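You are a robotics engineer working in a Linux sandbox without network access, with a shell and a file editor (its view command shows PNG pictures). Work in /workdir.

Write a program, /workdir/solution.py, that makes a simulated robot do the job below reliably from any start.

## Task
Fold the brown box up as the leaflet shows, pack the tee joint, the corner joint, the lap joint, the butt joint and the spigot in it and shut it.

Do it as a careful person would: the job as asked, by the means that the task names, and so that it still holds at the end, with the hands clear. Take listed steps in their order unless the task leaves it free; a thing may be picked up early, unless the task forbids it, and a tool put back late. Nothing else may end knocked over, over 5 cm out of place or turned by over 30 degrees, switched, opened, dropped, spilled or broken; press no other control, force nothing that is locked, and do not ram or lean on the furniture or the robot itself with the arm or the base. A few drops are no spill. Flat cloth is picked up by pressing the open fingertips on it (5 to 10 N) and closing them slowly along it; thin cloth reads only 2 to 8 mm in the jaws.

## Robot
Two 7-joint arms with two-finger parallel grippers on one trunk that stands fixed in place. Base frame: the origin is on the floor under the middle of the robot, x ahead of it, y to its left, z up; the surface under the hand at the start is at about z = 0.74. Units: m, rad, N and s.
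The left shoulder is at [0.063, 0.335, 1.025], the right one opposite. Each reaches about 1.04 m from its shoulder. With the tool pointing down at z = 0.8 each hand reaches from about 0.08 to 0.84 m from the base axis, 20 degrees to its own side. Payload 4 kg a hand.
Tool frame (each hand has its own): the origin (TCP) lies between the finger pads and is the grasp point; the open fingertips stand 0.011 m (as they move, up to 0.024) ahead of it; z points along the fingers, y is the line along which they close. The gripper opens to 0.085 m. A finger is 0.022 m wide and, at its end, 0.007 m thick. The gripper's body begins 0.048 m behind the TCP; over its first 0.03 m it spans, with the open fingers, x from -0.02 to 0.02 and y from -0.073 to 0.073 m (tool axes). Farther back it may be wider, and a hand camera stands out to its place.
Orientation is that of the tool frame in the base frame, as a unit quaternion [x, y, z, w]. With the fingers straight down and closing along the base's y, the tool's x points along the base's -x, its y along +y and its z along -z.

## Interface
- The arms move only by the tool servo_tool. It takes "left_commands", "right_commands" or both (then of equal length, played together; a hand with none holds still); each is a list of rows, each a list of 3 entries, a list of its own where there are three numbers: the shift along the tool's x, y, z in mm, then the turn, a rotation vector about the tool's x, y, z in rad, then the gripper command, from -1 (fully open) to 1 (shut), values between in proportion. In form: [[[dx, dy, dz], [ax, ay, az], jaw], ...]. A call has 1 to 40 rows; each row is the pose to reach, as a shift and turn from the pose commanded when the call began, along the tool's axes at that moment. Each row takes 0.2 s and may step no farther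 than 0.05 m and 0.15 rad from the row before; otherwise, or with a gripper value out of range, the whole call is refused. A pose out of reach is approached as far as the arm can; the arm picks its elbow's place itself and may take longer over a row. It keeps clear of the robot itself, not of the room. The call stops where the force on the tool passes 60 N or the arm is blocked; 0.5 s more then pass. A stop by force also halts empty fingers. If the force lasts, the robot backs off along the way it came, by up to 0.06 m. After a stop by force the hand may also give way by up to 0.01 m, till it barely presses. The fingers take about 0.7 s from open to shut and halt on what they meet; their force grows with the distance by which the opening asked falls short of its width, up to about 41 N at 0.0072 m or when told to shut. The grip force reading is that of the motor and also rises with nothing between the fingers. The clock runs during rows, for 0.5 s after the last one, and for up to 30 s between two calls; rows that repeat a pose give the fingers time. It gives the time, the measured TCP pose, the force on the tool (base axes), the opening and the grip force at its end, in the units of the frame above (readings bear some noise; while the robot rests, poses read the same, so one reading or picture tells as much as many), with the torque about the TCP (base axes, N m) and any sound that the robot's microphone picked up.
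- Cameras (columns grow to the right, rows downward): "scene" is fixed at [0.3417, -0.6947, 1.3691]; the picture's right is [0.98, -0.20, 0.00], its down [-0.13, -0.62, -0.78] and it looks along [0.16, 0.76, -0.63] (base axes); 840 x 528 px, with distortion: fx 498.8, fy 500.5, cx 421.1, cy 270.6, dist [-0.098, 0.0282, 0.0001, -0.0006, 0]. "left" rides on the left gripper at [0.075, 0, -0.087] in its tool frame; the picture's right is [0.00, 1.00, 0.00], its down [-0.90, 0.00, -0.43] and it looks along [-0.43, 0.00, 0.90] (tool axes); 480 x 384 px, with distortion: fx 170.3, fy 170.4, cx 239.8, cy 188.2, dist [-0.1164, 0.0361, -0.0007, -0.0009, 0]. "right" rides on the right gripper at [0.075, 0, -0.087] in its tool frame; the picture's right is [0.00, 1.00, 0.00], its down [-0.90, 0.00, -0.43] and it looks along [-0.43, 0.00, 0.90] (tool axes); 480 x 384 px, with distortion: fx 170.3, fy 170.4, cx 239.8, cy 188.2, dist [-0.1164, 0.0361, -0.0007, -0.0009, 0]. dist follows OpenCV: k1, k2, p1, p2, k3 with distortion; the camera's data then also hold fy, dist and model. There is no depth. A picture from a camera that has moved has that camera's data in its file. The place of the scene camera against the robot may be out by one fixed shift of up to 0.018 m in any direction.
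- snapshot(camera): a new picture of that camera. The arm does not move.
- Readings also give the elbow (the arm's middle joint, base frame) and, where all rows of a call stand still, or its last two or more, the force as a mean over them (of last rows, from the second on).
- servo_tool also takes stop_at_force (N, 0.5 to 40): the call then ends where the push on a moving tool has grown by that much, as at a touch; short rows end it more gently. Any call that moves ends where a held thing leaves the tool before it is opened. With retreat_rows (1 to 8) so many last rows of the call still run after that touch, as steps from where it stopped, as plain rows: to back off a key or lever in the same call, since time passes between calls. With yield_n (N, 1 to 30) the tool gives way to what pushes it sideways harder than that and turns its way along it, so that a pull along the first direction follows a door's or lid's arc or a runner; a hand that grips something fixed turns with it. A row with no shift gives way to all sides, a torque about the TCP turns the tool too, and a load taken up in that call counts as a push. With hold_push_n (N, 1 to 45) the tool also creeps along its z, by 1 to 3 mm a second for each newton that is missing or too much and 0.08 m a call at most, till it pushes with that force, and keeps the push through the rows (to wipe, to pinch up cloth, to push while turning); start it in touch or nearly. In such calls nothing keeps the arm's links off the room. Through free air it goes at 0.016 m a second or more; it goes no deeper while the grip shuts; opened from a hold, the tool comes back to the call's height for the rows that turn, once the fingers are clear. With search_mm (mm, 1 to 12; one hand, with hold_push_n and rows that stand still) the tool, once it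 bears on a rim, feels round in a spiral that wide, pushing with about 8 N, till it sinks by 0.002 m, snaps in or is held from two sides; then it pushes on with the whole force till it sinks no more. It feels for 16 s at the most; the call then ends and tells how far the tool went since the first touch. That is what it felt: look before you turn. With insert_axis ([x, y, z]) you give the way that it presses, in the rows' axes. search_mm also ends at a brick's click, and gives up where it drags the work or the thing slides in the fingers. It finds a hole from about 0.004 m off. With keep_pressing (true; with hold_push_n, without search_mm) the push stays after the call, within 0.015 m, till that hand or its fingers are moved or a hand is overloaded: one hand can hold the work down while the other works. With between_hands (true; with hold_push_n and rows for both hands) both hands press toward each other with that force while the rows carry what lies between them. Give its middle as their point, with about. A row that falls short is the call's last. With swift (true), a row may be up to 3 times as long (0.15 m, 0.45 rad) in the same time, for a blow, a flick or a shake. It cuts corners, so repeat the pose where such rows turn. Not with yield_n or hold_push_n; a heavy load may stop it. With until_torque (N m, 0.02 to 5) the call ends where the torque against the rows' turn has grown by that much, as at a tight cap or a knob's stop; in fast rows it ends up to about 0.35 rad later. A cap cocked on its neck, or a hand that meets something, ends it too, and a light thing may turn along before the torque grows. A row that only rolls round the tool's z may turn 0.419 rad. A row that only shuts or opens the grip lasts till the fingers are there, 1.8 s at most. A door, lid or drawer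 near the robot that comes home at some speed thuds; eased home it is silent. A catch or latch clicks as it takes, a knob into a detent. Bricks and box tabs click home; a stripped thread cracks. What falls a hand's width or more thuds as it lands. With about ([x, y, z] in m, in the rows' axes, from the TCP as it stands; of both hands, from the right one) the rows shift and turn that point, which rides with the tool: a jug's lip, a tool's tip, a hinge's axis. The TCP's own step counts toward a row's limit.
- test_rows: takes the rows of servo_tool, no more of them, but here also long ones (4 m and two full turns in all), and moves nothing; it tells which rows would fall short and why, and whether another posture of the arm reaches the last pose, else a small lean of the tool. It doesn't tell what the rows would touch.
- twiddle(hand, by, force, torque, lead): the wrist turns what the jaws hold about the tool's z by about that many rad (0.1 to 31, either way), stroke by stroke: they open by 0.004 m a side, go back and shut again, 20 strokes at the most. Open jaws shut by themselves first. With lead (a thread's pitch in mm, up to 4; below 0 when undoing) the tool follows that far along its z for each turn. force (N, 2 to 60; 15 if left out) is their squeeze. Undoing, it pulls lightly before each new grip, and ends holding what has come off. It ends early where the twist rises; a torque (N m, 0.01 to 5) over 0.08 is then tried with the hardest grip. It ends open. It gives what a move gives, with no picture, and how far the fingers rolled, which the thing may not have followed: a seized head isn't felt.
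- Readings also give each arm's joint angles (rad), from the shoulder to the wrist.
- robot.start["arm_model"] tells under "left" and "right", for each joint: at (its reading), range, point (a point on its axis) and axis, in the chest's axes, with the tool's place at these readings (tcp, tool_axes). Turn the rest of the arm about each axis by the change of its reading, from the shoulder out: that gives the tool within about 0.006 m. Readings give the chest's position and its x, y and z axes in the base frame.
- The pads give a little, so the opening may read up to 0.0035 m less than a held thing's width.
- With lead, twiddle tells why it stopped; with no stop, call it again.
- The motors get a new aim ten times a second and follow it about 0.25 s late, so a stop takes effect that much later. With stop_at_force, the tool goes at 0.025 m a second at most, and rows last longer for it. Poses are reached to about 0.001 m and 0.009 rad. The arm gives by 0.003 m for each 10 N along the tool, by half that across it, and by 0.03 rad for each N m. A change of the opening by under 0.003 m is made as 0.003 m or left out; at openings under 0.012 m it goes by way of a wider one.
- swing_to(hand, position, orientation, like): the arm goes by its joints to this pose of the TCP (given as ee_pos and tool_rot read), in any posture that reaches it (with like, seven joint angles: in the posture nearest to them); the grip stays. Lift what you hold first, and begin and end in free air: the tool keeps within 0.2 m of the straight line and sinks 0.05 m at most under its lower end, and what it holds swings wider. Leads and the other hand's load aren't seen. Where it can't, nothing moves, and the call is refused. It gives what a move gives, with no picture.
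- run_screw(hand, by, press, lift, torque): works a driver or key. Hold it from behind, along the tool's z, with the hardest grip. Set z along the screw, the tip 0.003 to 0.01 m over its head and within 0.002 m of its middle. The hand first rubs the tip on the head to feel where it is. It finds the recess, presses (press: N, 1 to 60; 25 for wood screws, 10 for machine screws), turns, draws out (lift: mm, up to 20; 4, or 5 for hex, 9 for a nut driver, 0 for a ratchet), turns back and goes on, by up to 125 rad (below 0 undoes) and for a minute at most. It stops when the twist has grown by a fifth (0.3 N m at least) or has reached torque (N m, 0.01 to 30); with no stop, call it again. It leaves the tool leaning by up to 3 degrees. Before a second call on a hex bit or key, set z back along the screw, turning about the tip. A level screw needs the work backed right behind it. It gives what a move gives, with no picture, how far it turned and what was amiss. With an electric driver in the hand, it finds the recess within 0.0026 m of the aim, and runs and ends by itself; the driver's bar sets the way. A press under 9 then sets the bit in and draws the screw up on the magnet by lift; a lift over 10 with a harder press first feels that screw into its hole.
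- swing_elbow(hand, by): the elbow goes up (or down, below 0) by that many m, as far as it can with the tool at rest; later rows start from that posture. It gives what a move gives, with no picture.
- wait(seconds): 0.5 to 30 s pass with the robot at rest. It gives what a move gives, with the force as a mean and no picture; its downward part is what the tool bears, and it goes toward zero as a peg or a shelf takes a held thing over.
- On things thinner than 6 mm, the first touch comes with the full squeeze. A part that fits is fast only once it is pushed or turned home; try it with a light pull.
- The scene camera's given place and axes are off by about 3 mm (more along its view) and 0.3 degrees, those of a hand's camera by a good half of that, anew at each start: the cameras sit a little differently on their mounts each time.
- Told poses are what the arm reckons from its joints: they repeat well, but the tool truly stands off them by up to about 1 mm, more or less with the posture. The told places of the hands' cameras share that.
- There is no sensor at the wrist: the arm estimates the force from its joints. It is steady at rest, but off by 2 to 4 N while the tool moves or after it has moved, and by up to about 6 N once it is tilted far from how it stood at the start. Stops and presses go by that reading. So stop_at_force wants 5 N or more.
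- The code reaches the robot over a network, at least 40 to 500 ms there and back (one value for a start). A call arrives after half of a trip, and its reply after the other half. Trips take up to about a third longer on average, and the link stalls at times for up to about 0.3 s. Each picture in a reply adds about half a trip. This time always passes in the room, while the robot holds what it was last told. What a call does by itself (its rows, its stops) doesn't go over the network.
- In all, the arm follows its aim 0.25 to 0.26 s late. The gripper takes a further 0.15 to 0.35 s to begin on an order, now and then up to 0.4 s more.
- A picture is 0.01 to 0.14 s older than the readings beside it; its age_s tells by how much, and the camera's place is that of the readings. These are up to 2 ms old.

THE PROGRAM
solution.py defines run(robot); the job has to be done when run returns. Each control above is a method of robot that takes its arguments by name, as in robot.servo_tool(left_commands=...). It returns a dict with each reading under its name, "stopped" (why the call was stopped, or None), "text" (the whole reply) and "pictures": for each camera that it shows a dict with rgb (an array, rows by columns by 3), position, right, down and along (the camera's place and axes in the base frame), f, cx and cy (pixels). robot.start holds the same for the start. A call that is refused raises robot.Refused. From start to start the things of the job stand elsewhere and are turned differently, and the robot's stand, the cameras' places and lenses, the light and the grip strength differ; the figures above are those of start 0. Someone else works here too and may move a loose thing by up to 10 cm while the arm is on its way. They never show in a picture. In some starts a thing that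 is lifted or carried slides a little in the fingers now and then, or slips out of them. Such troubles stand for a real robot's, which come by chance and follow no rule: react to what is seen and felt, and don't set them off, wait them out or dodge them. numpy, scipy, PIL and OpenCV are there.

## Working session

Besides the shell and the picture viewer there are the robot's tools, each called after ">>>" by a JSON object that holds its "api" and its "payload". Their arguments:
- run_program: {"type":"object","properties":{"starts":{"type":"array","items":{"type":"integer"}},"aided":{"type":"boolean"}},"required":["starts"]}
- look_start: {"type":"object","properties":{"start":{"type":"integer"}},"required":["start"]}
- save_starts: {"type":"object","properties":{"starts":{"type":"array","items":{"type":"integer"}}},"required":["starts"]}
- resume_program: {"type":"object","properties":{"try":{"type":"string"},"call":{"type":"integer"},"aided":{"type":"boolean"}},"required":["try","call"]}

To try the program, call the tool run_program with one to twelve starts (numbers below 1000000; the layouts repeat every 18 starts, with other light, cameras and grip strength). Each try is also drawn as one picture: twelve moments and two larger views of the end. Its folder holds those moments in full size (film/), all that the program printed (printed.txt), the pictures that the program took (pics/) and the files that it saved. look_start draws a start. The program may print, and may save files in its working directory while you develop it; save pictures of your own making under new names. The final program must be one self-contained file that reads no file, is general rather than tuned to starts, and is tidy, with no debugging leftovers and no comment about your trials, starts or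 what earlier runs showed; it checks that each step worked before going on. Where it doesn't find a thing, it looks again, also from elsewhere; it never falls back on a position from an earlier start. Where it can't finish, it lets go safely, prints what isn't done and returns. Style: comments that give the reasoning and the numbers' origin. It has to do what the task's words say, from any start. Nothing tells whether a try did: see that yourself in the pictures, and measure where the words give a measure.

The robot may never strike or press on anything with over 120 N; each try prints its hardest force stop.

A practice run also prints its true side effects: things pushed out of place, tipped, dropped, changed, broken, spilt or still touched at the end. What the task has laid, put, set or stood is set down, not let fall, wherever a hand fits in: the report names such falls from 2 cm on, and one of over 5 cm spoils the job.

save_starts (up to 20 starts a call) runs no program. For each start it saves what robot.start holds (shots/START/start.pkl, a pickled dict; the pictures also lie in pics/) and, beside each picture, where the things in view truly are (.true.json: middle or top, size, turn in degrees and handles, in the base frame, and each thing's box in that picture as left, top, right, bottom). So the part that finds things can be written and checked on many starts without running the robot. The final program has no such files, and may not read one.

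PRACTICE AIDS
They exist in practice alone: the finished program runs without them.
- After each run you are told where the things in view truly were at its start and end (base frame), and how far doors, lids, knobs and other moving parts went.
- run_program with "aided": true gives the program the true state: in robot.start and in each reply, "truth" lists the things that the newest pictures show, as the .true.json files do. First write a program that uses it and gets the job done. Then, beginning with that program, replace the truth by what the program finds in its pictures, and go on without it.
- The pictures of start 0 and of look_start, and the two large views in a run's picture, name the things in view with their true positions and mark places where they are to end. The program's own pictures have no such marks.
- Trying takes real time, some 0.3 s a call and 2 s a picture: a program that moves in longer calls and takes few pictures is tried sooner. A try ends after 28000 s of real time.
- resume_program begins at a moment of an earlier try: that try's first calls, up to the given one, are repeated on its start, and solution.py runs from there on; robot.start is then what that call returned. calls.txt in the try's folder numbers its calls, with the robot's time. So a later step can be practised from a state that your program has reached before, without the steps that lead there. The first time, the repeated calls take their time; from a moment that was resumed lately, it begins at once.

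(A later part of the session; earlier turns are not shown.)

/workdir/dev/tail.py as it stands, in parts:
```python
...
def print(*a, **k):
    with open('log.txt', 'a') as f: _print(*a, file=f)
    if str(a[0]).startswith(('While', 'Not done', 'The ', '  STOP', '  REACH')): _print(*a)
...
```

```bash
cd /workdir && cat runs/094_start326/printed.txt; sed -n 1,90p runs/094_start326/calls.txt | cut -c1-160; ls runs/094_start326/pics | head -50; cat src/c_motion.py
```

```text
While making room: the right hand reads 0 mm, not 12 to 42
While folding the left ears: stopped in row 7 (left hand): the force on the tool passed its limit at 68 N (the readings are from after the stop); the commanded pose is now the measured one
1 5.1 s swing_to
2 10.8 s swing_to
3 14.3 s servo_tool
4 14.4 s snapshot
5 14.6 s snapshot
6 18.1 s servo_tool
7 18.3 s snapshot
8 18.5 s snapshot
9 22.0 s servo_tool
10 22.1 s snapshot
11 22.3 s snapshot
12 25.8 s servo_tool
13 26.0 s snapshot
14 26.2 s snapshot
15 31.2 s servo_tool
16 33.2 s servo_tool
17 34.4 s servo_tool
18 41.1 s servo_tool
19 42.2 s wait
20 42.3 s snapshot
21 44.0 s servo_tool
22 44.1 s snapshot
23 46.1 s servo_tool
24 47.6 s servo_tool
25 49.2 s servo_tool
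26 53.1 s servo_tool
27 55.5 s servo_tool
28 63.4 s servo_tool
29 63.5 s snapshot
30 63.7 s snapshot
31 67.2 s servo_tool
32 67.3 s snapshot
33 67.5 s snapshot
34 71.0 s servo_tool
35 71.2 s snapshot
36 71.4 s snapshot
37 74.9 s servo_tool
38 75.0 s snapshot
39 75.2 s snapshot
40 84.8 s servo_tool
41 86.0 s wait
42 86.1 s snapshot
43 92.6 s servo_tool
44 92.8 s snapshot
45 94.9 s servo_tool
46 96.4 s servo_tool
47 98.1 s servo_tool
48 103.2 s servo_tool
49 104.9 s servo_tool
50 106.9 s servo_tool
51 109.0 s servo_tool
52 110.1 s wait
53 110.2 s snapshot
54 112.5 s servo_tool
55 112.6 s snapshot
56 114.5 s servo_tool
57 116.0 s servo_tool
58 118.1 s servo_tool
59 119.6 s servo_tool
60 121.7 s servo_tool
61 124.9 s servo_tool
62 131.3 s servo_tool
63 132.5 s wait
64 132.6 s snapshot
65 132.8 s snapshot
66 139.2 s servo_tool
67 141.4 s servo_tool
68 143.7 s servo_tool
69 144.7 s servo_tool
70 150.9 s servo_tool
71 152.1 s wait
72 152.2 s snapshot
73 152.4 s snapshot
74 156.2 s servo_tool
75 158.0 s servo_tool
76 161.1 s servo_tool
77 163.4 s servo_tool
78 167.6 s servo_tool
79 180.2 s wait
80 182.8 s servo_tool
81 186.7 s servo_tool
82 187.8 s wait
83 187.9 s snapshot
84 188.1 s snapshot
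85 192.1 s servo_tool
86 194.6 s servo_tool
87 197.6 s servo_tool
88 199.4 s servo_tool
89 203.6 s servo_tool
90 216.2 s wait
000_left.json
000_left.png
000_right.json
000_right.png
000_scene.json
000_scene.png
006_right.json
006_right.png
007_left.json
007_left.png
010_right.json
010_right.png
011_left.json
011_left.png
013_right.json
013_right.png
014_left.json
014_left.png
017_right.json
017_right.png
018_left.json
018_left.png
026_right.json
026_right.png
028_right.json
028_right.png
038_right.json
038_right.png
039_left.json
039_left.png
041_right.json
041_right.png
042_left.json
042_left.png
045_right.json
045_right.png
046_left.json
046_left.png
048_right.json
048_right.png
049_left.json
049_left.png
053_right.json
053_right.png
056_left.json
056_left.png
067_left.json
067_left.png
070_left.json
070_left.png


# --------------------------------------------------------------------------------------
# Moving
# --------------------------------------------------------------------------------------

# A pose is the array [x, y, z, yaw, lean toward x, lean toward y, gap] of the TCP in the
# base frame. Such poses can be blended, and a yaw keeps count of the wrist's turns.

def tool_axes(pose):
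    return turn(-pose[5], pose[4]) @ turn(z=pose[3]) @ np.diag([1.0, -1, -1])


def moved(pose, x=0.0, y=0.0, z=0.0):
    return pose + [x, y, z, 0, 0, 0, 0]


def with_gap(pose, gap):
    return np.array([*pose[:6], gap])


class Arms:
    """Moves the two hands along lists of poses and keeps their latest readings."""

    STIFFNESS = 2.1     # N for each mm that a hand is told to go below what it bears on

    def __init__(self, robot):
        self.robot, self.reply, self.clicks = robot, robot.start, 0
        self.table = 740.0      # the nominal height, until it has been felt
        self.aim = {}           # the pose that each hand was last told; rows count from it

    def take(self, reply):
        self.reply = reply
        self.clicks += str(reply.get('heard', '')).count('click')

    def go_home(self):
        """Put each arm in the one posture whose joints have room for all the folds."""
        for hand in (*SIDE, *SIDE):     # an arm that was in the other's way has gone by the second round
            if hand not in self.aim:
                home = np.array([430, -SIDE[hand] * 220, self.table + 260, SIDE[hand] * 90, 0, 0, self.width(hand)])
                try:
                    self.take(self.robot.swing_to(
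                        hand=hand, position=(home[:3] / 1000).tolist(),
                        orientation=Rotation.from_matrix(tool_axes(home)).as_quat().tolist(),
                        like=[-0.2, 0.55, -0.85, 1.5, 0.42, 1.3, 0.9]))
                except self.robot.Refused:
                    continue
                if not self.reply['stopped']:
                    self.aim[hand] = home
        if len(self.aim) < 2:
            raise Unfinished('the arms cannot get to their working posture')

    def width(self, hand):
        return self.reply[hand + '_gripper_width'] * 1000

    def force(self, hand):
        return np.array(self.reply[hand + '_contact_force'])

    def pose(self, hand):
        """The measured pose, with the gap that was asked for."""
        axes = Rotation.from_quat(self.reply[hand + '_tool_rot']).as_matrix()
        up, aim = -axes[:, 2], self.aim[hand]
        lean = up[:2] * math.degrees(math.acos(min(up[2], 1))) / max(math.hypot(*up[:2]), 1e-9)
        x, y, _ = turn(-lean[1], lean[0]).T @ axes[:, 0]
        yaw = aim[3] + wrap(math.degrees(math.atan2(y, x)) - aim[3])
        return np.array([*np.array(self.reply[hand + '_ee_pos']) * 1000, yaw, *lean, aim[6]])

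    def miss(self, hand):
        """How far what the hand touches keeps it from its aim; finer than the force reading."""
        return (self.pose(hand) - self.aim[hand])[:3]

    def divide(self, hand, way, step):
        """Poses no more than `step` mm and 8 degrees apart, to keep within a row's limits."""
        poses = []
        for start, end in zip([self.aim[hand], *way], way):
            change = end - start
            count = math.ceil(max(np.linalg.norm(change[:3]) / step, np.linalg.norm(change[3:6]) / 8, 1) - 1e-6)
            poses += [with_gap(start + change * k / count, end[6]) for k in range(1, count + 1)]
        return poses

    def row(self, hand, pose):
        axes = tool_axes(self.aim[hand])
        return [(axes.T @ (pose - self.aim[hand])[:3]).tolist(),
                Rotation.from_matrix(axes.T @ tool_axes(pose)).as_rotvec().tolist(),
                float(np.clip(1 - 2 * pose[6] / 85, -1, 1))]

    def go(self, ways, step=45, touch=None, carrying=None):
        """Follow a list of poses with each hand named; `step` mm take 0.2 s.

        With `touch` (N) the move ends at a touch, and tells whether it did. `carrying` names
        a hand whose load must stay in it. Any other stop is a Hitch.
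        """
        ways = {hand: self.divide(hand, way, step) for hand, way in ways.items()}
        for _ in range(12):         # far more calls than the longest move takes
            count = min(max(map(len, ways.values())), 40)
            if not count:
                return False
            meant = {hand: (ways.get(hand) or [self.aim[hand]]) for hand in SIDE}
            meant = {hand: way + way[-1:] * (count - len(way)) for hand, way in meant.items()}
            rows = {hand + '_commands': [self.row(hand, pose) for pose in meant[hand][:count]] for hand in ways}
            self.take(self.robot.servo_tool(**rows, **({'stop_at_force': touch} if touch else {})))
            stop = self.reply['stopped']
            for hand in SIDE:
                # A stop drops the aims of both hands: the robot goes on from where it got to.
                self.aim[hand] = meant[hand][count - 1]
                if stop or any(key.startswith(hand + ' hand out of reach') for key in self.reply):
                    if not stop and np.linalg.norm(self.miss(hand)) > 15:
                        self.aim[hand] = self.pose(hand)
                        raise Hitch(f'the {hand} hand cannot reach its aim')
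                    self.aim[hand] = self.pose(hand)
            if carrying and self.width(carrying) < 10:
                raise Hitch('the sample has slipped out')
            if not stop:
                ways = {hand: way[count:] for hand, way in ways.items()}
            elif 'held thing' in stop:      # card that shifts at a finger sets this stop off too
                row = int(stop.split()[3])
                ways = {hand: self.divide(hand, way[row - 1:], 45) for hand, way in meant.items()}
            elif touch:
                return True
            else:
                raise Hitch(stop)
        raise Hitch('the move keeps stopping')

    def above(self, hand, pose, height):
        """The pose raised to a height, and drawn in if the wrist (310 behind the TCP) would be out of reach."""
        pose = moved(pose, z=max(self.table + height - pose[2], 0))
        wrist = pose[:3] - 310 * tool_axes(pose)[:, 2]
        away = from_shoulder(hand, wrist)
        most = math.sqrt(REACH ** 2 - (wrist[2] - 1025) ** 2)
        return moved(pose, *(away * min(most / np.linalg.norm(away) - 1, 0)))

    def travel(self, goals, height=110):
        """Straight up to a height that clears what lies between, over, and straight down."""
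        self.go({hand: [self.above(hand, self.aim[hand], height), self.above(hand, goal, height), goal]
                 for hand, goal in goals.items()})

    def pressing(self, hand, pose, depth):
        """The aim with which a hand at `pose` bears straight down. Loaded from below, the
        arm also gives outward, by 0.4 of the depth."""
        away = from_shoulder(hand, pose)
        return moved(pose, *(-0.4 * depth * away / np.linalg.norm(away)), -depth)

    def wait(self, seconds):
        if seconds:
            self.take(self.robot.wait(seconds=seconds))

    def correct_aims(self):
        """With both hands in free air, drop any error that stops have left in the aims."""
        for hand in SIDE:
            if np.abs(self.pose(hand) - self.aim[hand]).max() > 1.5:
                self.aim[hand] = self.pose(hand)

    def let_go(self):
        """Set down a sample, ease any grip, and draw both hands back along their fingers."""
        for hand in self.aim:
            width, pose = self.width(hand), self.pose(hand)
            try:
                if pose[6] == 0 and width > 17:
                    self.go({hand: [moved(pose, z=self.table + tip_ahead(width) - pose[2])]}, touch=8)
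                    pose = self.pose(hand)
                if width > max(pose[6], 2):
                    pose = with_gap(pose, width + 10)
                clear = moved(pose, *(-50 * tool_axes(pose)[:, 2]))
                self.go({hand: [pose] * 5 + [clear, self.above(hand, clear, 240)]}, step=20)
            except (Hitch, self.robot.Refused) as trouble:
                print(f'The {hand} hand is not clear: {trouble}')


VIEWS = (0, 50, -40)        # how much farther ahead the hands look from when they have to look again


class Bench:
    """The arms, and what their cameras have shown of the table and the box."""

    def __init__(self, robot):
        self.robot, self.arms = robot, Arms(robot)
        self.cameras = {hand: Camera() for hand in SIDE}
        self.plan, self.edge, self.leaflet = None, None, None
        self.box, self.folds = None, {}

    def picture(self, hand):
        return Picture(self.robot.snapshot(camera=hand)['pictures'][hand], self.cameras[hand])

    def look_round(self, ahead):
        """Four views from each hand. The fingers hide a third of each, so the hands turn between them."""
        room, pictures = Frame(0, 0, self.arms.table, 0), []
        for cam, x, y, lean in ((-180, 430, 180, 0), (-90, 450, 200, 0), (0, 470, 150, -20), (90, 480, 110, 0)):
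            self.arms.travel({hand: room.pose(hand, (s * y, x + ahead, 280), cam, (0, lean), 85)
                              for hand, s in SIDE.items()}, 240)
            pictures += [self.picture(hand) for hand in SIDE]
        return pictures

    def search(self, pictures):
        # Once its walls stand, the box looks much the same from both ends.
        headings = range(-44, 45, 4) if self.folds else range(-180, 180, 4)
        return Plan(pictures, self.arms.table).find_box(self.folds, headings)

    def map_table(self, pictures):
        self.plan = Plan(pictures, self.arms.table, corners(self.box, self.folds).values())
        self.plan.sort_out(self.box, self.folds)

    def first_survey(self):
        """Find the blank, the table's height and its limits, and calibrate the cameras on the blank."""
        for ahead in VIEWS:
            pictures = self.look_round(ahead)
            box = self.search(pictures)
            if box:
                self.feel_table(box)
                box.origin[2] = self.arms.table
                self.box = fit_box(pictures, box, {}, calibrate=True)[0]
                self.map_table(pictures)
                self.edge, self.leaflet = self.plan.limits()
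                return
        raise Unfinished('the brown box is not to be seen')

    def survey(self, ahead=0):
        """Find the box, the samples and the free room anew. A raised lid can mislead the search."""
        pictures = self.look_round(ahead)
        fits = [fit_box(pictures, box, self.folds, reaches=(24, 16, 8, 4, 2))
                for box in (self.box, self.search(pictures)) if box]
        self.box = max(fits, key=lambda fit: fit[2])[0]
        self.map_table(pictures)

    def feel_table(self, box):
        """The fingertips must get within a millimetre of the table, so feel for its height."""
        middle = Frame(*box.world((0, 60, 0)), 0)
        hand = 'left' if middle.origin[1] > 0 else 'right'
        self.arms.travel({hand: middle.pose(hand, (0, 0, 25)),
                          OTHER[hand]: middle.pose(OTHER[hand], (-SIDE[hand] * 220, 0, 280), gap=85)}, 240)
        if not self.arms.go({hand: [middle.pose(hand, (0, 0, -20))]}, touch=8):
            raise Unfinished('the table is not where it should be')
        self.arms.go({hand: [moved(self.arms.aim[hand], z=-3)] * 3})
        self.arms.table = self.arms.pose(hand)[2] - tip_ahead(0) - CARD

    def look(self, *hinges, y=40):
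        """Find the box anew from both sides, level with its y, and measure these hinges."""
        for again in (False, True, True):
            if again:
                self.survey()
            middle = Frame(*self.box.world((0, y, 0)), 0)
            self.arms.travel({hand: middle.pose(hand, (s * 130, 0, 190), 90, (s * 20, 0), 85)
                              for hand, s in SIDE.items()}, 200)
            self.arms.wait(0.5)     # a picture may be older than its pose: let the hands come to rest
            self.arms.correct_aims()
            pictures = [self.picture(hand) for hand in SIDE]
            box, folds, agree, bare = self.measure(pictures, hinges)
            if agree > 60 and bare < 25:      # a true fit has 100 to 300 points on its side
                self.box, self.folds = box, folds
                return
        raise Unfinished('the box does not look as it should')

    def measure(self, pictures, hinges):
        box, folds, agree = fit_box(pictures, self.box, hinge_angles(pictures, self.box, self.folds, hinges), hinges)
        return box, folds, agree, bare_share(pictures, box, folds)
```

```bash
cd /workdir && cat src/e_job.py; cat dev/build.py
```

```text
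# --------------------------------------------------------------------------------------
# Handling the samples
# --------------------------------------------------------------------------------------

# In the task's order: the length of the seam, the size across it, and the place in the box.
# The places leave room for the fingers, and for the wings and the flap that come down inside.
# Up to the last, they keep the floor along both sides free for a sample that slips on its way in.
SAMPLES = {
    'tee joint': (40, 40, (30, -26)),
    'corner joint': (40, 32, (-30, -27)),
    'lap joint': (40, 48, (-30, 30)),
    'butt joint': (32, 50, (23, 30)),
    'spigot': (38, 38, (64, 22)),
}
LOW = 24        # carrying height: just over the other samples, which are up to 20 high


def approach(bench, hand, pose):
    """Bring one hand to a pose, over the open lid, with the other out of the way."""
    other = OTHER[hand]
    out = max(300, 260 + SIDE[hand] * bench.box.origin[1])      # two hands with their cameras need some 200 mm
    aside = Frame(450, SIDE[hand] * out, bench.arms.table, 0).pose(other, (0, 0, 240), gap=85)
    bench.arms.travel({hand: pose, other: aside}, 210 if bench.folds else 110)


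def handy(hand, frame, period, easy=60):
    """The frame, turned by whole periods so that it is nearest to `easy` degrees inward of the arm's line.

    The wrist has room from 140 degrees outward to 165 inward; the work in the box wants it far inward.
    """
    easy = bearing(hand, frame.origin) + SIDE[hand] * easy
    return Frame(*frame.origin, easy + wrap(frame.heading - easy, period))


def rake(bench, spot):
    """Draw a sample into reach. Leaning by 30 degrees, the hand gets 155 mm farther or nearer."""
    hand = own_hand(spot)
    ahead = shoulder(hand) + [390, 0] - spot
    frame = handy(hand, Frame(*spot, bench.arms.table, math.degrees(math.atan2(ahead[1], ahead[0]))), 180)
    toward = np.array([0, np.sign(ahead @ frame.axes[:2, 1])])
    way = next(way for way in range(0, 400, 10) if in_reach(hand, frame.world((*toward * way, 0)))) + 25

    def at(along, z):
        return frame.pose(hand, (*toward * along, z), 0, toward * 30, 20, toward * 11)

    approach(bench, hand, at(-45, 40))
    bench.arms.go({hand: [at(-45, 1), at(way - 20, 1), at(way - 30, 1), at(way - 30, 40)]}, step=10)
    return frame.world((*toward * way, 0))[:2]


def inspect(bench, spot):
    """Measure the sample at a spot with the camera right above it, 75 mm beside the TCP."""
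    if not in_reach(hand_for(spot), spot):
        spot = rake(bench, spot)
    hand = hand_for(spot)
    frame = Frame(*spot, bench.arms.table, bearing(hand, spot) + SIDE[hand] * 90)
    approach(bench, hand, frame.pose(hand, (0, -75, 60), 0, gap=85))
    bench.arms.wait(0.5)
    sample = Patch(bench.picture(hand), frame, 90).on_table(bench.plan, apart=15)
    if sample is None or np.linalg.norm(sample.frame.origin - frame.origin) > 45:
        return None
    if max(sample.width, sample.length) > 62:       # the longest is 50, and no two side by side make less than 64
        pull_apart(bench, sample)
        raise Hitch('two samples lay together')
    return sample


class Grip:
    """A sample in one hand. The fingers close along its seam, on two sawn faces, or else across it."""

    def __init__(self, bench, sample, across=False, easy=60):
        self.bench, self.arms, self.hand = bench, bench.arms, hand_for(sample.frame.origin)
        self.frame = handy(self.hand, sample.frame.shifted(0, 0, 90 * across), 180, easy)
        # Some plates are only 4 thick, so the pads take hold of the spigot's tube, and of the
        # others at the seam, where the upright is. The jaws still open for the whole `size`,
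        # as a fallen spigot may lie upside down. Outlines come out 2 mm too large.
        self.size = (sample.length if across else sample.width) - 2
        self.width, self.height = (20, 7) if sample.tube else (self.size, 1)
        self.offset = 0.8 * self.frame.local(sample.frame.world((0, sample.seam, 0)))[1]

    def pose(self, frame, z, gap=0):
        """The hand's pose with the sample's underside z over `frame`."""
        return with_gap(frame.pose(self.hand, (0, self.offset, z + self.height), 0, gap=self.width), gap)

    def under_lid(self):
        """Where the hand would meet the raised lid: with its knuckles, or with its camera, which rides 80 mm out."""
        box, folds, plan = self.bench.box, self.bench.folds, self.bench.plan
        seen_from_camera = Frame(*(box.origin - self.frame.axes @ [0, 80, 0]), box.heading)
        return plan.footprint(box, folds, 65, above=70) | plan.footprint(seen_from_camera, folds, 45, above=70)

    def has_room(self, play):
        """Level with the top of the walls, the knuckles stand 23 mm farther out than the pads."""
        bench, half = self.bench, (self.size + play) / 2 + 23
        if not bench.folds:
            return True
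        knuckles = self.frame.world([(x * half, self.offset + y * 15, 0) for x in (-1, 0, 1) for y in (-1, 1)])
        beyond = (abs(bench.box.local(knuckles)[:, :2]) - (HALF_X, HALF_Y)).max(1)
        if (beyond < -4).all():
            return self.frame.axes[:, 1] @ bench.box.axes[:, 1] < 0.3      # the camera is not toward the lid
        return (beyond > 4).all() and not bench.plan.at(self.under_lid(), self.frame.origin)

    def crowded(self, play):
        """Whether a finger would come down on another sample; those reach up to 32 mm from their middles."""
        fingers = self.frame.world([(x * ((self.size + play) / 2 + 4), self.offset, 0) for x in (-1, 1)])
        return any(np.linalg.norm(fingers[:, :2] - spot, axis=1).min() < 38 for spot in self.neighbours())

    def neighbours(self):
        return sorted(self.bench.plan.spots, key=lambda spot: np.linalg.norm(spot - self.frame.origin[:2]))[1:]

    def take(self, play=20):
        arms, hand, frame, wide = self.arms, self.hand, self.frame, self.size + play
        arms.go({hand: [self.pose(frame, 55, wide)] * 2 + [self.pose(frame, LOW, wide)]}, step=25)
        if arms.go({hand: [self.pose(frame, 2, wide)]}, touch=12):
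            raise Hitch('a finger has come down on something')
        arms.go({hand: [self.pose(frame, 0, wide), self.pose(frame, 0)]})
        check_pinch(arms, hand, 12, round(self.size + 7))

    def way_to(self, goal):
        """A way over free table, so that the sample can be taken up again if it slips."""
        bench, plan, start = self.bench, self.bench.plan, self.frame.origin
        reach = plan.distance(shoulder(self.hand))
        toll = 1.0 + 100 * (plan.grown(~plan.free, 30) | (reach < NEAREST) | (reach > REACH))
        toll += 100 * plan.footprint(bench.box, bench.folds, 25) + 10 * plan.footprint(bench.box, bench.folds, 55)
        toll += 100 * self.under_lid()
        for spot in self.neighbours():
            toll += np.maximum(75 - plan.distance(spot), 0)
        return [self.pose(Frame(*point[:2], plan.z, self.frame.heading), LOW)
                for point in (start, plan.corner(start, goal.origin, toll), goal.origin)]

    def touch_down(self, way, place):
        """Carry the sample along a way and lower it by feel. Returns how far it has slid down in the fingers."""
        arms, hand = self.arms, self.hand
        arms.go({hand: [*way, self.pose(place, LOW)]}, carrying=hand)
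        arms.go({hand: [self.pose(place, -2)]}, touch=8, carrying=hand)
        return arms.pose(hand)[2] - self.pose(place, 0)[2]

    def put(self, way, place):
        self.touch_down(way, place)
        loose = with_gap(self.arms.pose(self.hand), self.arms.width(self.hand) + 8)
        self.arms.go({self.hand: [loose] * 4 + [moved(loose, z=25), moved(loose, z=70)]}, step=25)


def choose_grip(bench, sample, play):
    """The first grip for which the box leaves room, if there is one, and where possible the other samples too."""
    grips = (Grip(bench, sample, across, easy) for across in (False, True) for easy in (60, -50))
    return min((grip for grip in grips if grip.has_room(play)), key=lambda grip: grip.crowded(play), default=None)


def take_up(bench, sample):
    """Take a sample once a last look has shown it in its place: somebody may move it while the hand is on its way."""
    for _ in range(3):
        grip = choose_grip(bench, sample, 20) or Grip(bench, sample)
        approach(bench, grip.hand, grip.pose(grip.frame, 55, 85))
        seen = Patch(bench.picture(grip.hand), grip.frame, 55).on_table(bench.plan)
        if seen is None:
            break
        # In this slanting view an upright may hide the seam, so only the outline counts.
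        if (np.linalg.norm(seen.frame.origin - sample.frame.origin) < 7
                and (sample.tube or abs(wrap(seen.frame.heading - sample.frame.heading, 90)) < 10)):
            grip.take()
            return grip
        sample = inspect(bench, seen.frame.origin[:2]) or sample
    raise Hitch('the sample is no longer where it was')


def needed_room(bench):
    """Where the blank will sweep or the fingers will work."""
    frames = [middle.shifted(0, -60) for *_, middles in turning_plan(bench) for middle in middles[::2]]
    covered = [bench.plan.footprint(box, {}) for box in (*frames, *work_places(bench))]
    return bench.plan.grown(np.any(covered, axis=0), 50)


def put_aside(bench, grip, others):
    """Set a sample down on the nearest place that is out of the way, easy to reach and clear of other spots."""
    plan, hand = bench.plan, grip.hand
    good = (~plan.grown(needed_room(bench), 20) & ~plan.grown(~plan.free, 50) & (plan.points[..., 1] * SIDE[hand] < 0)
            & (abs(plan.distance(shoulder(hand)) - 470) < 170))
    for other in others:
        good &= plan.distance(other) > 95
    if not good.any():
        raise Unfinished('there is no room to put a sample aside')
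    aside = plan.points[good][plan.distance(grip.frame.origin)[good].argmin(), :2]
    place = Frame(*aside, plan.z, grip.frame.heading)
    grip.put(grip.way_to(place), place)
    return aside


def pull_apart(bench, pair):
    """Take what lies at one end of two samples that lie together, and put it aside."""
    frame = pair.frame.shifted(0, 0, 90 * (pair.width > pair.length))
    width, length = sorted((pair.width, pair.length))
    ends = [Sample(frame.shifted(0, end * (length / 2 - 17)), width, 34, 0, False) for end in (1, -1)]
    grip = max((Grip(bench, end, easy=easy) for end in ends for easy in (60, -50)), key=lambda grip: grip.has_room(20))
    approach(bench, grip.hand, grip.pose(grip.frame, 55, 85))
    grip.take()
    put_aside(bench, grip, [*bench.plan.spots, *(end.frame.origin for end in ends)])


def clear_room(bench):
    """Move the samples that are in the way or out of reach."""
    spots, room, missed = bench.plan.spots, needed_room(bench), False
    for k, spot in enumerate(spots):
        if bench.plan.at(room, spot) or not in_reach(own_hand(spot), spot):
            sample = inspect(bench, spot)
            if sample:
                spots[k] = put_aside(bench, take_up(bench, sample), spots[:k] + spots[k + 1:])
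            missed |= not sample
    if missed:
        raise Hitch('a sample is no longer where it was')


class Packing:
    """Puts the samples into the open box and keeps track of what is in it."""

    HALF = 130      # of the picture of the box's floor, which takes in the sides

    def __init__(self, bench):
        self.bench, self.packed = bench, []
        self.contents = np.zeros((2 * self.HALF + 1,) * 2, np.uint8)
        self.lost_at_box = None

    def floor(self):
        return Frame(*self.bench.box.world((0, 0, CARD)), self.bench.box.heading)

    def place(self, name, hand):
        """The camera rides toward the robot, clear of the lid; by the side, the fingers must close along it."""
        return self.floor().shifted(*SAMPLES[name][2], SIDE[hand] * (90 if name == 'spigot' else 180))

    def newcomer(self, hand):
        """The sample in the box that has not been there before, if there is one, and its mask."""
        approach(self.bench, hand, self.floor().pose(hand, (0, 70, 90), -180, gap=85))
        self.bench.arms.wait(0.5)
        return Patch(self.bench.picture(hand), self.floor(), self.HALF).in_box(self.contents)

    def make_way(self, side):
        """Slide the box away from a sample that lies too close to a side, as far as both hands reach into it."""
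        x, y, z = self.bench.box.origin
        move_box(self.bench, Frame(x, np.clip(y + side * 55, -170, 50), z, 0), 'back', 'lid')

    def tip_back(self, hand, side):
        """A sample that falls off a side may land on its end, its underside to the wall. Make room for it,
        and tip it back with a sweep that passes over all that lies flat."""
        def at(x, z):
            return self.bench.box.pose(hand, (side * x, 0, z), 90 * side * SIDE[hand], gap=20, touch=(-side * 11, 0))

        self.make_way(side)
        approach(self.bench, hand, at(215, 60))
        self.bench.arms.go({hand: [at(215, 26), at(128, 26), at(138, 60)]}, step=15)

    def carry_in(self, name, grip, side):
        """Carry a sample to the middle of the box's side, lift it just over the wall and set it in its place.

        It is never higher than it has to be, lest it slip and fall far. Set on the table
        beside the wall, it shows how low it hangs.
        """
        box, place = self.bench.box, self.place(name, grip.hand)
        gate = Frame(*box.shifted(side * 165, 0).origin, place.heading)
        entry = Frame(*self.floor().shifted(side * 50, 0).origin, place.heading)
        over = CARD / 2 + WALL + 4 + grip.touch_down(grip.way_to(gate), gate)
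        grip.put([grip.pose(gate, over), grip.pose(entry, over - CARD), grip.pose(entry, LOW)], place)

    def set_right(self, name, fallen):
        """Take up a sample that has fallen into the box, if the fingers have room, and set it in its place.
        The hand stands square to the walls, 20 mm from them at least, and its jaws square the sample."""
        floor = self.floor()
        x, y, _ = floor.local(fallen.frame.origin)
        sizes = abs(turn(z=fallen.frame.heading - floor.heading)[:2, :2]) @ (fallen.width, fallen.length)
        grip = choose_grip(self.bench, Sample(floor.shifted(np.clip(x, -82, 82), y), *sizes, 0, False), 10)
        if grip:
            place = self.place(name, grip.hand)
            approach(self.bench, grip.hand, grip.pose(grip.frame, 55, grip.size + 10))
            grip.take(10)
            middle = [Frame(*floor.origin, frame.heading) for frame in (grip.frame, place)]     # room to turn
            grip.put([grip.pose(frame, LOW) for frame in (grip.frame, *middle)], place)

    def pack_one(self, name, sample):
        bench = self.bench
        side = np.sign(bench.box.local(sample.frame.origin)[0])
        if not choose_grip(bench, sample, 20):
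            self.make_way(side)
        grip = take_up(bench, sample)
        went_well = attempt(bench, f'packing the {name}', lambda: self.carry_in(name, grip, side))
        at_box = (abs(bench.box.local(bench.arms.pose(grip.hand)[:3])[:2]) < (140, HALF_Y)).all()
        if not went_well:
            bench.look('back', 'lid', y=60)
        seen, mask = self.newcomer(grip.hand)
        if seen and not went_well:
            attempt(bench, f'setting the {name} right', lambda: self.set_right(name, seen))
            seen, mask = self.newcomer(grip.hand)
        if not seen:
            if at_box:
                self.lost_at_box = name
                self.tip_back(grip.hand, side)
            raise Hitch(f'the {name} is not to be seen in the box')
        self.contents |= mask
        self.packed.append(name)

    def pack_rest(self):
        """Tell the loose samples apart by their sizes, and pack them in the task's order."""
        names, plan = [name for name in SAMPLES if name not in self.packed], self.bench.plan
        loose = [sample for sample in (inspect(self.bench, spot) for spot in plan.spots) if sample]
        plan.spots = [sample.frame.origin[:2] for sample in loose]
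        unlike = [[abs(s.width - 2 - SAMPLES[name][0]) + abs(s.length - 1 - SAMPLES[name][1])
                   + 10 * (s.tube != (name == 'spigot')) for s in loose] for name in names]
        found = {names[row]: loose[column] for row, column in zip(*linear_sum_assignment(unlike))}
        for name in names:
            if name in found:
                self.pack_one(name, found[name])
                plan.spots = [spot for spot in plan.spots if (spot != found[name].frame.origin[:2]).any()]
            elif name == self.lost_at_box:
                print(f'The {name} left the hand at the box and is not on the table; it is taken to be in the box')
                self.packed.append(name)
            else:
                raise Hitch(f'the {name} is not to be seen')


# --------------------------------------------------------------------------------------
# The job
# --------------------------------------------------------------------------------------

def attempt(bench, what, act):
    """Tell whether `act` has gone without a hitch. After one, the hands let go."""
    try:
        act()
        return True
    except Hitch as hitch:
        print(f'While {what}: {hitch}')
        bench.arms.let_go()
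        return False


def make_room(bench):
    """Clear the room, looking again after each hitch. What is left after so many rounds is no sample."""
    for _ in range(8):
        if attempt(bench, 'making room', lambda: clear_room(bench)):
            return
        bench.survey()


def ensure(bench, what, act, done, hinges=(), y=40, tries=4):
    """Act and look until `done` holds. A hitch may mean that a sample has been put in the way."""
    for _ in range(tries):
        went_well = attempt(bench, what, act)
        bench.look(*hinges, y=y)
        if done():
            return
        if not went_well:
            bench.survey()
            make_room(bench)
    raise Unfinished(f'{what} has not worked')


def place_blank(bench):
    bench.arms.go_home()
    bench.first_survey()
    make_room(bench)
    bench.look(y=60)

    def turn_once():
        clamp_and_turn(bench)
        bench.box = turning_plan(bench)[0][2][-1].shifted(0, -60)

    ensure(bench, 'turning the blank', turn_once, lambda: stands_at(bench.box, work_places(bench)[0]), y=60, tries=7)


def fold_sides(bench):
    for hand in SIDE:
        side = hand + ' side'
        ensure(bench, f'folding the {side}', lambda: fold_side(bench, hand), lambda: bench.folds[side] > 80, [side])


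def fold_all_ears(bench):
    for hand in ('left', 'right'):
        ears = [f'{hand} {end} ear' for end in ('front', 'back')]
        ensure(bench, f'folding the {hand} ears', lambda: fold_ears(bench, hand),
               lambda: min(bench.folds[ear] for ear in ears) > 50, ears, y=0)
        bench.folds.update(dict.fromkeys(ears, 90))
    square_sides(bench)
    bench.folds.update({hand + ' side': 92 for hand in SIDE})
    bench.look()


def fold_front(bench):
    ensure(bench, 'raising the front wall', lambda: start_front(bench), lambda: bench.folds['front'] > 20,
           ['front', 'inner'], y=-60)


def latch(bench):
    """Unless its tabs hold it, the front wall springs back to under 60 degrees."""
    bench.folds['inner'] = 60
    for _ in range(3):
        if attempt(bench, 'rolling the inner wall over', lambda: roll_front(bench)):
            click_front(bench)
            bench.folds.update(rim=90, inner=90)
            bench.look('front', y=0)
            if abs(bench.folds['front'] - 90) > 12:
                break
            bench.folds['front'] = 90
            return
        bench.look('front', 'inner', y=-60)
    raise Unfinished('the front wall is not locked')


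def move_box(bench, place, *hinges):
    ensure(bench, 'sliding the box', lambda: slide(bench, place), lambda: stands_at(bench.box, place, 15), hinges, y=80)


def fold_back(bench):
    move_box(bench, work_places(bench)[1])
    ensure(bench, 'folding the back wall', lambda: swing_tray(bench), lambda: bench.folds['base'] > 33, ['base'], y=100)


def crease_lid(bench):
    ensure(bench, 'creasing the tuck flap', lambda: crease_flap(bench), lambda: bench.folds['flap'] > 35,
           ['base', 'flap'], y=170)
    for hand in SIDE:
        wing = hand + ' wing'
        ensure(bench, f'creasing the {wing}', lambda: crease_wing(bench, hand), lambda: bench.folds[wing] > 85,
               ['base', wing], y=150)


def set_down(bench):
    move_box(bench, work_places(bench)[2], 'back')


def pack_all(bench):
    packing = Packing(bench)
    for ahead in VIEWS * 5:     # each slip costs a round
        bench.survey(ahead)
        if attempt(bench, 'packing', packing.pack_rest):
            return bench.look('back', 'lid', y=60)
    raise Unfinished('the box still lacks the ' + ', the '.join(name for name in SAMPLES if name not in packing.packed))


def shut(bench):
    def act():
        shut_lid(bench)
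        bench.folds['flap'] = 80

    def is_shut():
        return bench.folds['back'] + bench.folds['lid'] > 174

    place = work_places(bench)[2]
    if not stands_at(bench.box, place, 60):     # it has made way for samples, and the lid is at the hands' limit
        move_box(bench, place, 'back', 'lid')
    ensure(bench, 'shutting the lid', act, is_shut, ['back', 'lid'], y=0, tries=3)
    ensure(bench, 'seating the rim', lambda: seat_rim(bench), is_shut, ['back', 'lid'], y=0, tries=1)


STEPS = (
    ('placing the blank', place_blank),
    ('folding the sides', fold_sides),
    ('folding the ears', fold_all_ears),
    ('folding the front wall', fold_front),
    ('locking the front wall', latch),
    ('folding the back wall', fold_back),
    ('creasing the lid', crease_lid),
    ('setting the box upright', set_down),
    ('packing', pack_all),
    ('shutting the box', shut),
)


def run(robot):
    bench = Bench(robot)
    for k, (_, step) in enumerate(STEPS):
        try:
            step(bench)
        except Exception as trouble:        # whatever it is, the hands must not stay on the work
            print(f'Stopped: {trouble}. Not done:', ', '.join(what for what, _ in STEPS[k:]))
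            bench.arms.let_go()
            return
"""build.py [final] | [from=RUN:step] [last=step] [todo=a,b] [cheat=1] [extra=file]"""
import sys,glob,base64,pickle,zlib
o=dict(a.split('=',1) if '=' in a else (a,1) for a in sys.argv[1:])
s=''.join(open(f).read() for f in sorted(glob.glob('/workdir/src/*.py')))
if 'final' not in o:
    state=first=None
    if 'from' in o:
        run,first=o['from'].split(':'); d=glob.glob('/workdir/runs/%s*'%run)[0]
        raw=open('%s/state_%s.z'%(d,first),'rb').read(); state=base64.b64encode(raw).decode()
        print('resume',d.split('/')[-1],'call',pickle.loads(zlib.decompress(raw))['n'])
    s+=open('/workdir/dev/tail.py').read()
    if 'extra' in o: s+=open('/workdir/dev/'+o['extra']).read()
    s+='\nSRC=%r\nTRACE=%r; CAMS=%r'%([l if 'def ' in l else '' for l in s.split('\n')],o['trace'].split(',') if 'trace' in o else None,o.get('cams','right').split(','))
    s+='\nCHEAT=%r; FIRST=%r; LAST=%r; TODO=%r\nSTATE=%r\n'%(bool(o.get('cheat')),o.get('first',first),o.get('last'),o['todo'].split(',') if 'todo' in o else None,state)
open('/workdir/solution.py','w').write(s); compile(s,'solution.py','exec')
```

```bash
cd /workdir && sed -n 90,125p runs/094_start326/calls.txt | cut -c1-200; ls runs/094_start326/pics | tr '\n' ' ' | cut -c1-1800; echo; cat dev/tail.py; ls dev
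```

```text
90 216.2 s wait
91 218.2 s servo_tool
92 222.1 s servo_tool
93 223.2 s wait
94 223.3 s snapshot
95 223.5 s snapshot
96 226.3 s servo_tool
97 228.0 s servo_tool
98 230.0 s servo_tool
99 233.2 s servo_tool
100 235.2 s servo_tool
101 237.5 s servo_tool
102 241.7 s servo_tool
103 245.3 s servo_tool
104 247.7 s servo_tool
105 248.8 s wait
106 248.9 s snapshot
107 249.2 s snapshot
108 257.8 s servo_tool
109 257.9 s snapshot
110 258.1 s snapshot
111 261.7 s servo_tool
112 261.8 s snapshot
113 262.0 s snapshot
114 265.5 s servo_tool
115 265.6 s snapshot
116 265.9 s snapshot
117 269.4 s servo_tool
118 269.5 s snapshot
119 269.7 s snapshot
120 273.6 s servo_tool
121 275.3 s servo_tool
122 277.7 s servo_tool
123 281.7 s servo_tool
124 282.9 s servo_tool
125 285.0 s servo_tool
000_left.json 000_left.png 000_right.json 000_right.png 000_scene.json 000_scene.png 006_right.json 006_right.png 007_left.json 007_left.png 010_right.json 010_right.png 011_left.json 011_left.png 013_right.json 013_right.png 014_left.json 014_left.png 017_right.json 017_right.png 018_left.json 018_left.png 026_right.json 026_right.png 028_right.json 028_right.png 038_right.json 038_right.png 039_left.json 039_left.png 041_right.json 041_right.png 042_left.json 042_left.png 045_right.json 045_right.png 046_left.json 046_left.png 048_right.json 048_right.png 049_left.json 049_left.png 053_right.json 053_right.png 056_left.json 056_left.png 067_left.json 067_left.png 070_left.json 070_left.png 081_right.json 081_right.png 082_left.json 082_left.png 091_right.json 091_right.png 092_left.json 092_left.png 104_right.json 104_right.png 105_left.json 105_left.png 118_right.json 118_right.png 119_left.json 119_left.png 132_right.json 132_right.png 133_left.json 133_left.png 136_right.json 136_right.png 137_left.json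 137_left.png 139_right.json 139_right.png 140_left.json 140_left.png 142_right.json 142_right.png 143_left.json 143_left.png 145_right.json 145_right.png 146_left.json 146_left.png 159_right.json 159_right.png 160_left.json 160_left.png 172_right.json 172_right.png 173_left.json 173_left.png 179_right.json 179_right.png 180_left.json 180_left.png 196_right.json 196_right.png 197_left.json 197_left.png 228_right.json 228_right.png 229_left.json 229_left.png 238_right.json 238_right.png 239_left.json 239_left.png 248_right.json 248_right.png 249_left.json 249_left.png 259_right.json 259_right.png 260_left.json 260_left.png 272_right.json 272_right.png 273_left.json 273_left.png 285_right.json 285_right.png 286_left.json 286_left.png 294_right.json 294_right.png 295_le



# ------------------------------------------------------------------ development only
import pickle, zlib, base64, json, time, traceback
np.set_printoptions(suppress=True, precision=1, linewidth=200)
_print = print
def print(*a, **k):
    with open('log.txt', 'a') as f: _print(*a, file=f)
    if str(a[0]).startswith(('While', 'Not done', 'The ', '  STOP', '  REACH')): _print(*a)
class Proxy:
    def __init__(s, robot, n=0): s.r, s.n, s.T, s.start, s.Refused, s.t = robot, n, {}, robot.start, robot.Refused, 0
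    def __getattr__(s, name):
        def call(**kw):
            out = getattr(s.r, name)(**kw); s.n += 1; s.t = out.get('time_s', s.t)
            for t in out.get('truth', []) if name == 'snapshot' else ():
                o = s.T.get(t['name'])
                if o and not t['name'].startswith('brown') and 'centre' in t and np.linalg.norm(np.subtract(t['centre'], o['centre'])) > 0.004:
                    print('  moved %d-%d' % (o['n'], s.n), t['name'][:6], np.round(np.array(o['centre'][:2]) * 1000), np.round(np.array(t['centre']) * 1000), t.get('tilt') or '')
            if name == 'snapshot': s.T.update({t['name']: dict(t, n=s.n) for t in out.get('truth', [])})
            if out.get('stopped') and 'stop_at_force' not in kw: print('  STOP', s.n, out['stopped'][:150])
            if out.get('heard'): print('  HEARD', s.n, out['heard'])
            for k in out:
                if 'out of reach' in k: print('  REACH', s.n, k[:30], out[k])
            return out
        return call
NAMES = {'front': 'front wall', 'back': 'back wall', 'rim': 'wall top', 'inner': 'inner wall', 'flap': 'lid flap', 'left wing': 'left lid wing', 'right wing': 'right lid wing'}
LOG = []
def true_state(R, since):
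    b = R.T.get('brown box')
    folds = {k: R.T['brown box ' + NAMES.get(k, k)]['now'] for k in PANELS if 'brown box ' + NAMES.get(k, k) in R.T}
    return b and b['n'] > since and [b['centre'][0] * 1000, b['centre'][1] * 1000, wrap(b['yaw'] + 90), b.get('tilt')], folds
def short(folds): return ' '.join('%s=%.0f' % (''.join(w[0] for w in k.split()) if ' ' in k else k, v) for k, v in folds.items() if abs(v) > 1.5)
_measure = Bench.measure
def measure(self, pictures, hinges):
    R = self.robot; t = time.process_time(); out = _measure(self, pictures, hinges); box, folds = out[:2]
    tb, tf = true_state(R, R.n - 2)
    print('look %d t=%.0f' % (R.n, R.t), box.origin[:2], '%.1f' % box.heading, ' '.join('%s=%.0f' % (k, folds[k]) for k in hinges), 'n', *out[2:],
          *(('| err', box.origin[:2] - tb[:2], '%.1f' % wrap(box.heading - tb[2]), 'tilt' if tb[3] else '', short(tf)) if tb else ()))
    LOG.append(dict(n=R.n, box=[*self.box.origin, self.box.heading], folds=dict(self.folds), hinges=list(hinges), true_box=tb, true_folds=tf,
                    cams={h: [c.table, c.card, list(c.mount)] for h, c in self.cameras.items()}))
    json.dump(LOG, open('looks.json', 'w'), default=float)
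    if CHEAT and tb:
        if np.linalg.norm(box.origin[:2] - tb[:2]) > 3 or abs(wrap(box.heading - tb[2])) > 1.3: box = Frame(tb[0], tb[1], box.origin[2], tb[2]); print('  CHEAT')
        return (box, {**folds, **{k: tf[k] for k in hinges if k in tf}}, 999, *[0] * len(out[3:]))
    return out
Bench.measure = measure
_correct = Arms.correct_aims
def correct(self):
    for h in SIDE:
        d = self.pose(h) - self.aim[h]
        if np.abs(d).max() > 1.5: print('  aim off', h, d)
    _correct(self)
Arms.correct_aims = correct
_survey = Bench.map_table
def survey(self, p):
    _survey(self, p); print('survey %d' % self.robot.n, self.box.origin, '%.1f' % self.box.heading, 'limits', *self.plan.limits(), *[np.round(s) for s in self.plan.spots])
Bench.map_table = survey
_touch = Grip.touch_down
def touch(self, way, place):
    out = _touch(self, way, place); abs(out) > 1 and print('  hang %d %.1f w %.1f' % (self.bench.robot.n, out, self.arms.width(self.hand))); return out
Grip.touch_down = touch
def tell(bench, h, tag='', cam=None):
    a = bench.arms; A = bench.box.axes; R = bench.robot
    if cam: n = R.n; R.snapshot(camera=cam); tb, tf = true_state(R, n)
    print('  ', R.n, tag, h[0], 'miss', a.miss(h) @ A, 'F', a.force(h) @ A, 'w %.1f' % a.width(h), *((tb, short(tf)) if cam else ()))
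_go = Arms.go
BENCH = []
def go(self, ways, *a, **k):
    try: return _go(self, ways, *a, **k)
    finally:
        st = traceback.extract_stack(); f = st[-2]
        if TRACE and f.name in TRACE:
            R = self.robot; n = R.n; A = BENCH[0].box.axes
            for c in CAMS: R.snapshot(camera=c)
            tb, tf = true_state(R, n); tf = {k: v for k, v in tf.items() if R.T['brown box ' + NAMES.get(k, k)]['n'] > n and not (' ' in k and 'wing' not in k and 86 < v < 94)}
            print(' %d %s:%d' % (n, f.name, f.lineno - [x for x in range(f.lineno, 0, -1) if ('def ' + f.name + '(') in SRC[x - 1]][0]),
                  *['%s m%s F%s w%.1f' % (h[0], np.round(self.miss(h) @ A).astype(int), np.round(self.force(h) @ A).astype(int), self.width(h)) for h in SIDE], tb and np.round(tb[:3]).astype(int), 'tilt' if tb and tb[3] else '', short(tf))
Arms.go = go
def save(bench, name):
    p = bench.plan; a = bench.arms
    state = dict(n=bench.robot.n, aim=a.aim, table=a.table, clicks=a.clicks, limits=(bench.edge, bench.leaflet), box=[*bench.box.origin, bench.box.heading], folds=bench.folds,
                 cams={h: c.__dict__ for h, c in bench.cameras.items()}, plan={k: v for k, v in p.__dict__.items() if k != 'points'})
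    open('state_%s.z' % name, 'wb').write(zlib.compress(pickle.dumps(state)))
def restore(bench, s):
    a = bench.arms; a.aim, a.table, a.clicks = s['aim'], s['table'], s['clicks']; bench.box, bench.folds = Frame(*s['box']), s['folds']
    for h, c in s['cams'].items(): bench.cameras[h].__dict__.update(c)
    p = bench.plan = Plan.__new__(Plan); p.__dict__.update(s['plan'])
    p.points = np.stack([*np.meshgrid(p.XS, p.YS, indexing='ij'), np.full((len(p.XS), len(p.YS)), p.z + 6)], -1)
    bench.edge, bench.leaflet = s.get('limits') or (p.edge, p.leaflet)
    bench.robot.n = s['n']
    if 'left_ee_pos' not in a.reply: a.wait(0.5)
def run(robot):
    if TRACE: globals()['ensure'].__defaults__ = ((), 40, 1); globals()['make_room'] = lambda b: None
    t0 = time.time(); bench = Bench(Proxy(robot)); names = [s.__name__ for _, s in STEPS]; BENCH.append(bench)
    if STATE: restore(bench, pickle.loads(zlib.decompress(base64.b64decode(STATE))))
    try:
        for name in (TODO or names[names.index(FIRST) if FIRST else 0:names.index(LAST) + 1 if LAST else None]):
            if bench.box: save(bench, name)
            print('==', name, bench.robot.n, 'real %.0f' % (time.time() - t0)); globals()[name](bench)
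        save(bench, 'end')
    except (Unfinished, Hitch, robot.Refused) as trouble:
        print('Not done:', trouble, traceback.format_exc()[-600:] if isinstance(trouble, robot.Refused) else ''); bench.arms.let_go()
    except Exception: print('Not done: BUG', traceback.format_exc()[-900:])
    print('real %.0f' % (time.time() - t0))
build.py
e1.py
e10.py
e11.py
e12.py
e13.py
e14.py
e15.py
e16.py
e17.py
e18.py
e19.py
e2.py
e20.py
e21.py
e22.py
e23.py
e24.py
e25.py
e26.py
e27.py
e28.py
e29.py
e3.py
e30.py
e31.py
e32.py
e33.py
e34.py
e4.py
e5.py
e6.py
e7.py
e8.py
e9.py
ed.py
handview.py
lib0.py
lib1.py
lib2.py
mock.py
mont.py
orthoall.py
packed.py
poses.json
t1.py
t10.py
t11.py
t12.py
t13.py
t14.py
t15.py
t16.py
t2.py
t3.py
t4.py
t5.py
t6.py
t7.py
t8.py
t9.py
tail.py
tv.py
util.py
```

```bash
cd /workdir && cat > solution.py <<'E'
def run(robot):
    s = robot.start
    print(s.get('stopped'))
    print({k: s[k] for k in ('time_s','left_ee_pos','left_contact_force','right_ee_pos','right_contact_force') if k in s})
    for c in ('left','right','scene'):
        r = robot.snapshot(camera=c)
        for t in r.get('truth', []):
            if t['name'].startswith('brown'): print(c, t['name'], t.get('now'), t.get('centre') if t['name']=='brown box' else '', t.get('yaw') if t['name']=='brown box' else '')
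E
```

```text
(no output)
```

>>> {"api": "resume_program", "payload": {"try": "094_start326", "call": 101, "aided": true}}

```text
start 326: the program ran to its end; ended at 238 s after 3 calls; force stops 1, the hardest at 68 N; side effects: sample box is still touched; sample box left front ear is still touched; picture: runs/095_start326/film.png
truly, at the start (base frame, m): brown box middle [0.386, 0.041, 0.741], turned -94.0 degrees; tee joint middle [0.656, 0.288, 0.75], turned -60.0 degrees; brown box inside top [0.387, 0.041, 0.743], turned -94.0 degrees; corner joint middle [0.447, 0.286, 0.75], turned -15.0 degrees; lap joint middle [0.371, 0.241, 0.748], turned 162.0 degrees; butt joint middle [0.419, -0.331, 0.747], turned -32.0 degrees; spigot middle [0.338, -0.24, 0.75], turned 102.0 degrees; brown box right lid wing middle [0.566, -0.088, 0.741], turned to 0.0 degrees (shut 90.0, open 0.0); brown box right back ear middle [0.471, -0.091, 0.741], turned to 0.0 degrees (shut 90.0, open 0.0); brown box lid middle [0.572, 0.027, 0.741], turned to -0.0 degrees (shut 90.0, open 0.0); brown box right side middle [0.376, -0.084, 0.741], turned to 0.0 degrees (shut 90.0, open 0.0); brown box back wall middle [0.481, 0.034, 0.741], turned to -0.0 degrees (shut 90.0, open 0.0); brown box lid flap middle [0.657, 0.02, 0.741], turned to 0.0 degrees (shut 90.0, open 0.0); brown box left back ear middle [0.49, 0.159, 0.741], turned to 0.0 degrees (shut 90.0, open 0.0); brown box left side middle [0.395, 0.167, 0.741], turned to 0.0 degrees (shut 90.0, open 0.0); brown box left lid wing middle [0.583, 0.142, 0.741], turned to 0.0 degrees (shut 90.0, open 0.0)
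truly, at the end (base frame, m): brown box middle [0.45, 0.0, 0.741], turned -90.0 degrees; tee joint middle [0.656, 0.288, 0.75], turned -60.0 degrees; brown box inside top [0.452, 0.0, 0.743], turned -90.0 degrees; corner joint middle [0.447, 0.286, 0.75], turned -15.0 degrees; lap joint middle [0.358, 0.267, 0.748], turned 163.0 degrees; spigot middle [0.543, 0.238, 0.75], turned 108.0 degrees; brown box left front ear middle [0.359, 0.122, 0.763], turned to -34.7 degrees (shut 90.0, open 0.0); brown box right side middle [0.45, -0.101, 0.766], turned to 91.8 degrees (shut 90.0, open 0.0); brown box back wall middle [0.546, 0.0, 0.741], turned to 0.0 degrees (shut 90.0, open 0.0); brown box front wall middle [0.355, 0.0, 0.742], turned to 0.0 degrees (shut 90.0, open 0.0); brown box right back ear middle [0.541, -0.115, 0.766], turned to -30.8 degrees (shut 90.0, open 0.0); brown box right front ear middle [0.356, -0.115, 0.766], turned to -30.8 degrees (shut 90.0, open 0.0); brown box left side middle [0.451, 0.105, 0.765], turned to 81.8 degrees (shut 90.0, open 0.0); brown box wall top middle [0.327, 0.001, 0.742], turned to -0.0 degrees (shut 90.0, open 0.0); brown box left back ear middle [0.52, 0.078, 0.769], turned to 88.1 degrees (shut 90.0, open 0.0); brown box inner wall middle [0.3, 0.001, 0.742], turned to -0.0 degrees (shut 90.0, open 0.0)
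truly, parts that move: brown box right lid wing turns from 90 (shut) to 0 (open) degrees: 0 at the start, 0 to 0 on the way, 0 at the end; brown box right back ear turns from 90 (shut) to 0 (open) degrees: 0 at the start, -58.1 to 0.1 on the way, -30.8 at the end; brown box lid turns from 90 (shut) to 0 (open) degrees: -0 at the start, -0 to -0 on the way, -0 at the end; brown box right side turns from 90 (shut) to 0 (open) degrees: 0 at the start, 0 to 154.4 on the way, 91.8 at the end; brown box back wall turns from 90 (shut) to 0 (open) degrees: -0 at the start, -0.1 to 0.2 on the way, 0 at the end; brown box lid flap turns from 90 (shut) to 0 (open) degrees: 0 at the start, 0 to 0 on the way, -0 at the end; brown box left back ear turns from 90 (shut) to 0 (open) degrees: 0 at the start, -68 to 170.1 on the way, 88.1 at the end; brown box left side turns from 90 (shut) to 0 (open) degrees: 0 at the start, 0 to 157.5 on the way, 81.8 at the end
stopped in row 7 (left hand): the force on the tool passed its limit at 68 N (the readings are from after the stop); the commanded pose is now the measured one
{'time_s': 237.5, 'left_ee_pos': [0.3389, 0.1491, 0.8002], 'left_contact_force': [-2.0, 0.7, 6.4], 'right_ee_pos': [0.4509, -0.0388, 0.7689], 'right_contact_force': [-2.7, -2.4, 2.4]}
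left brown box None [0.45, 0.0, 0.741] -90.0
left brown box inside None  
left brown box left front ear -34.7  
left brown box right side 91.8  
left brown box back wall 0.0  
left brown box front wall 0.0  
left brown box right back ear -30.8  
left brown box right front ear -30.8  
left brown box left side 81.7  
left brown box wall top -0.0  
left brown box left back ear 88.1  
right brown box None [0.45, 0.0, 0.741] -90.0
right brown box inside None  
right brown box left front ear -34.7  
right brown box right side 91.8  
right brown box back wall 0.0  
right brown box front wall 0.0  
right brown box right back ear -30.8  
right brown box right front ear -30.8  
right brown box left side 81.8  
right brown box wall top -0.0  
right brown box left back ear 88.1  
scene brown box None [0.45, 0.0, 0.741] -90.0
scene brown box inside None  
scene brown box left front ear -34.7  
scene brown box right side 91.8  
scene brown box back wall 0.0  
scene brown box front wall 0.0  
scene brown box right back ear -30.8  
scene brown box right front ear -30.8  
scene brown box left side 81.8  
scene brown box wall top -0.0  
scene brown box left back ear 88.1  
scene brown box inner wall -0.0
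```

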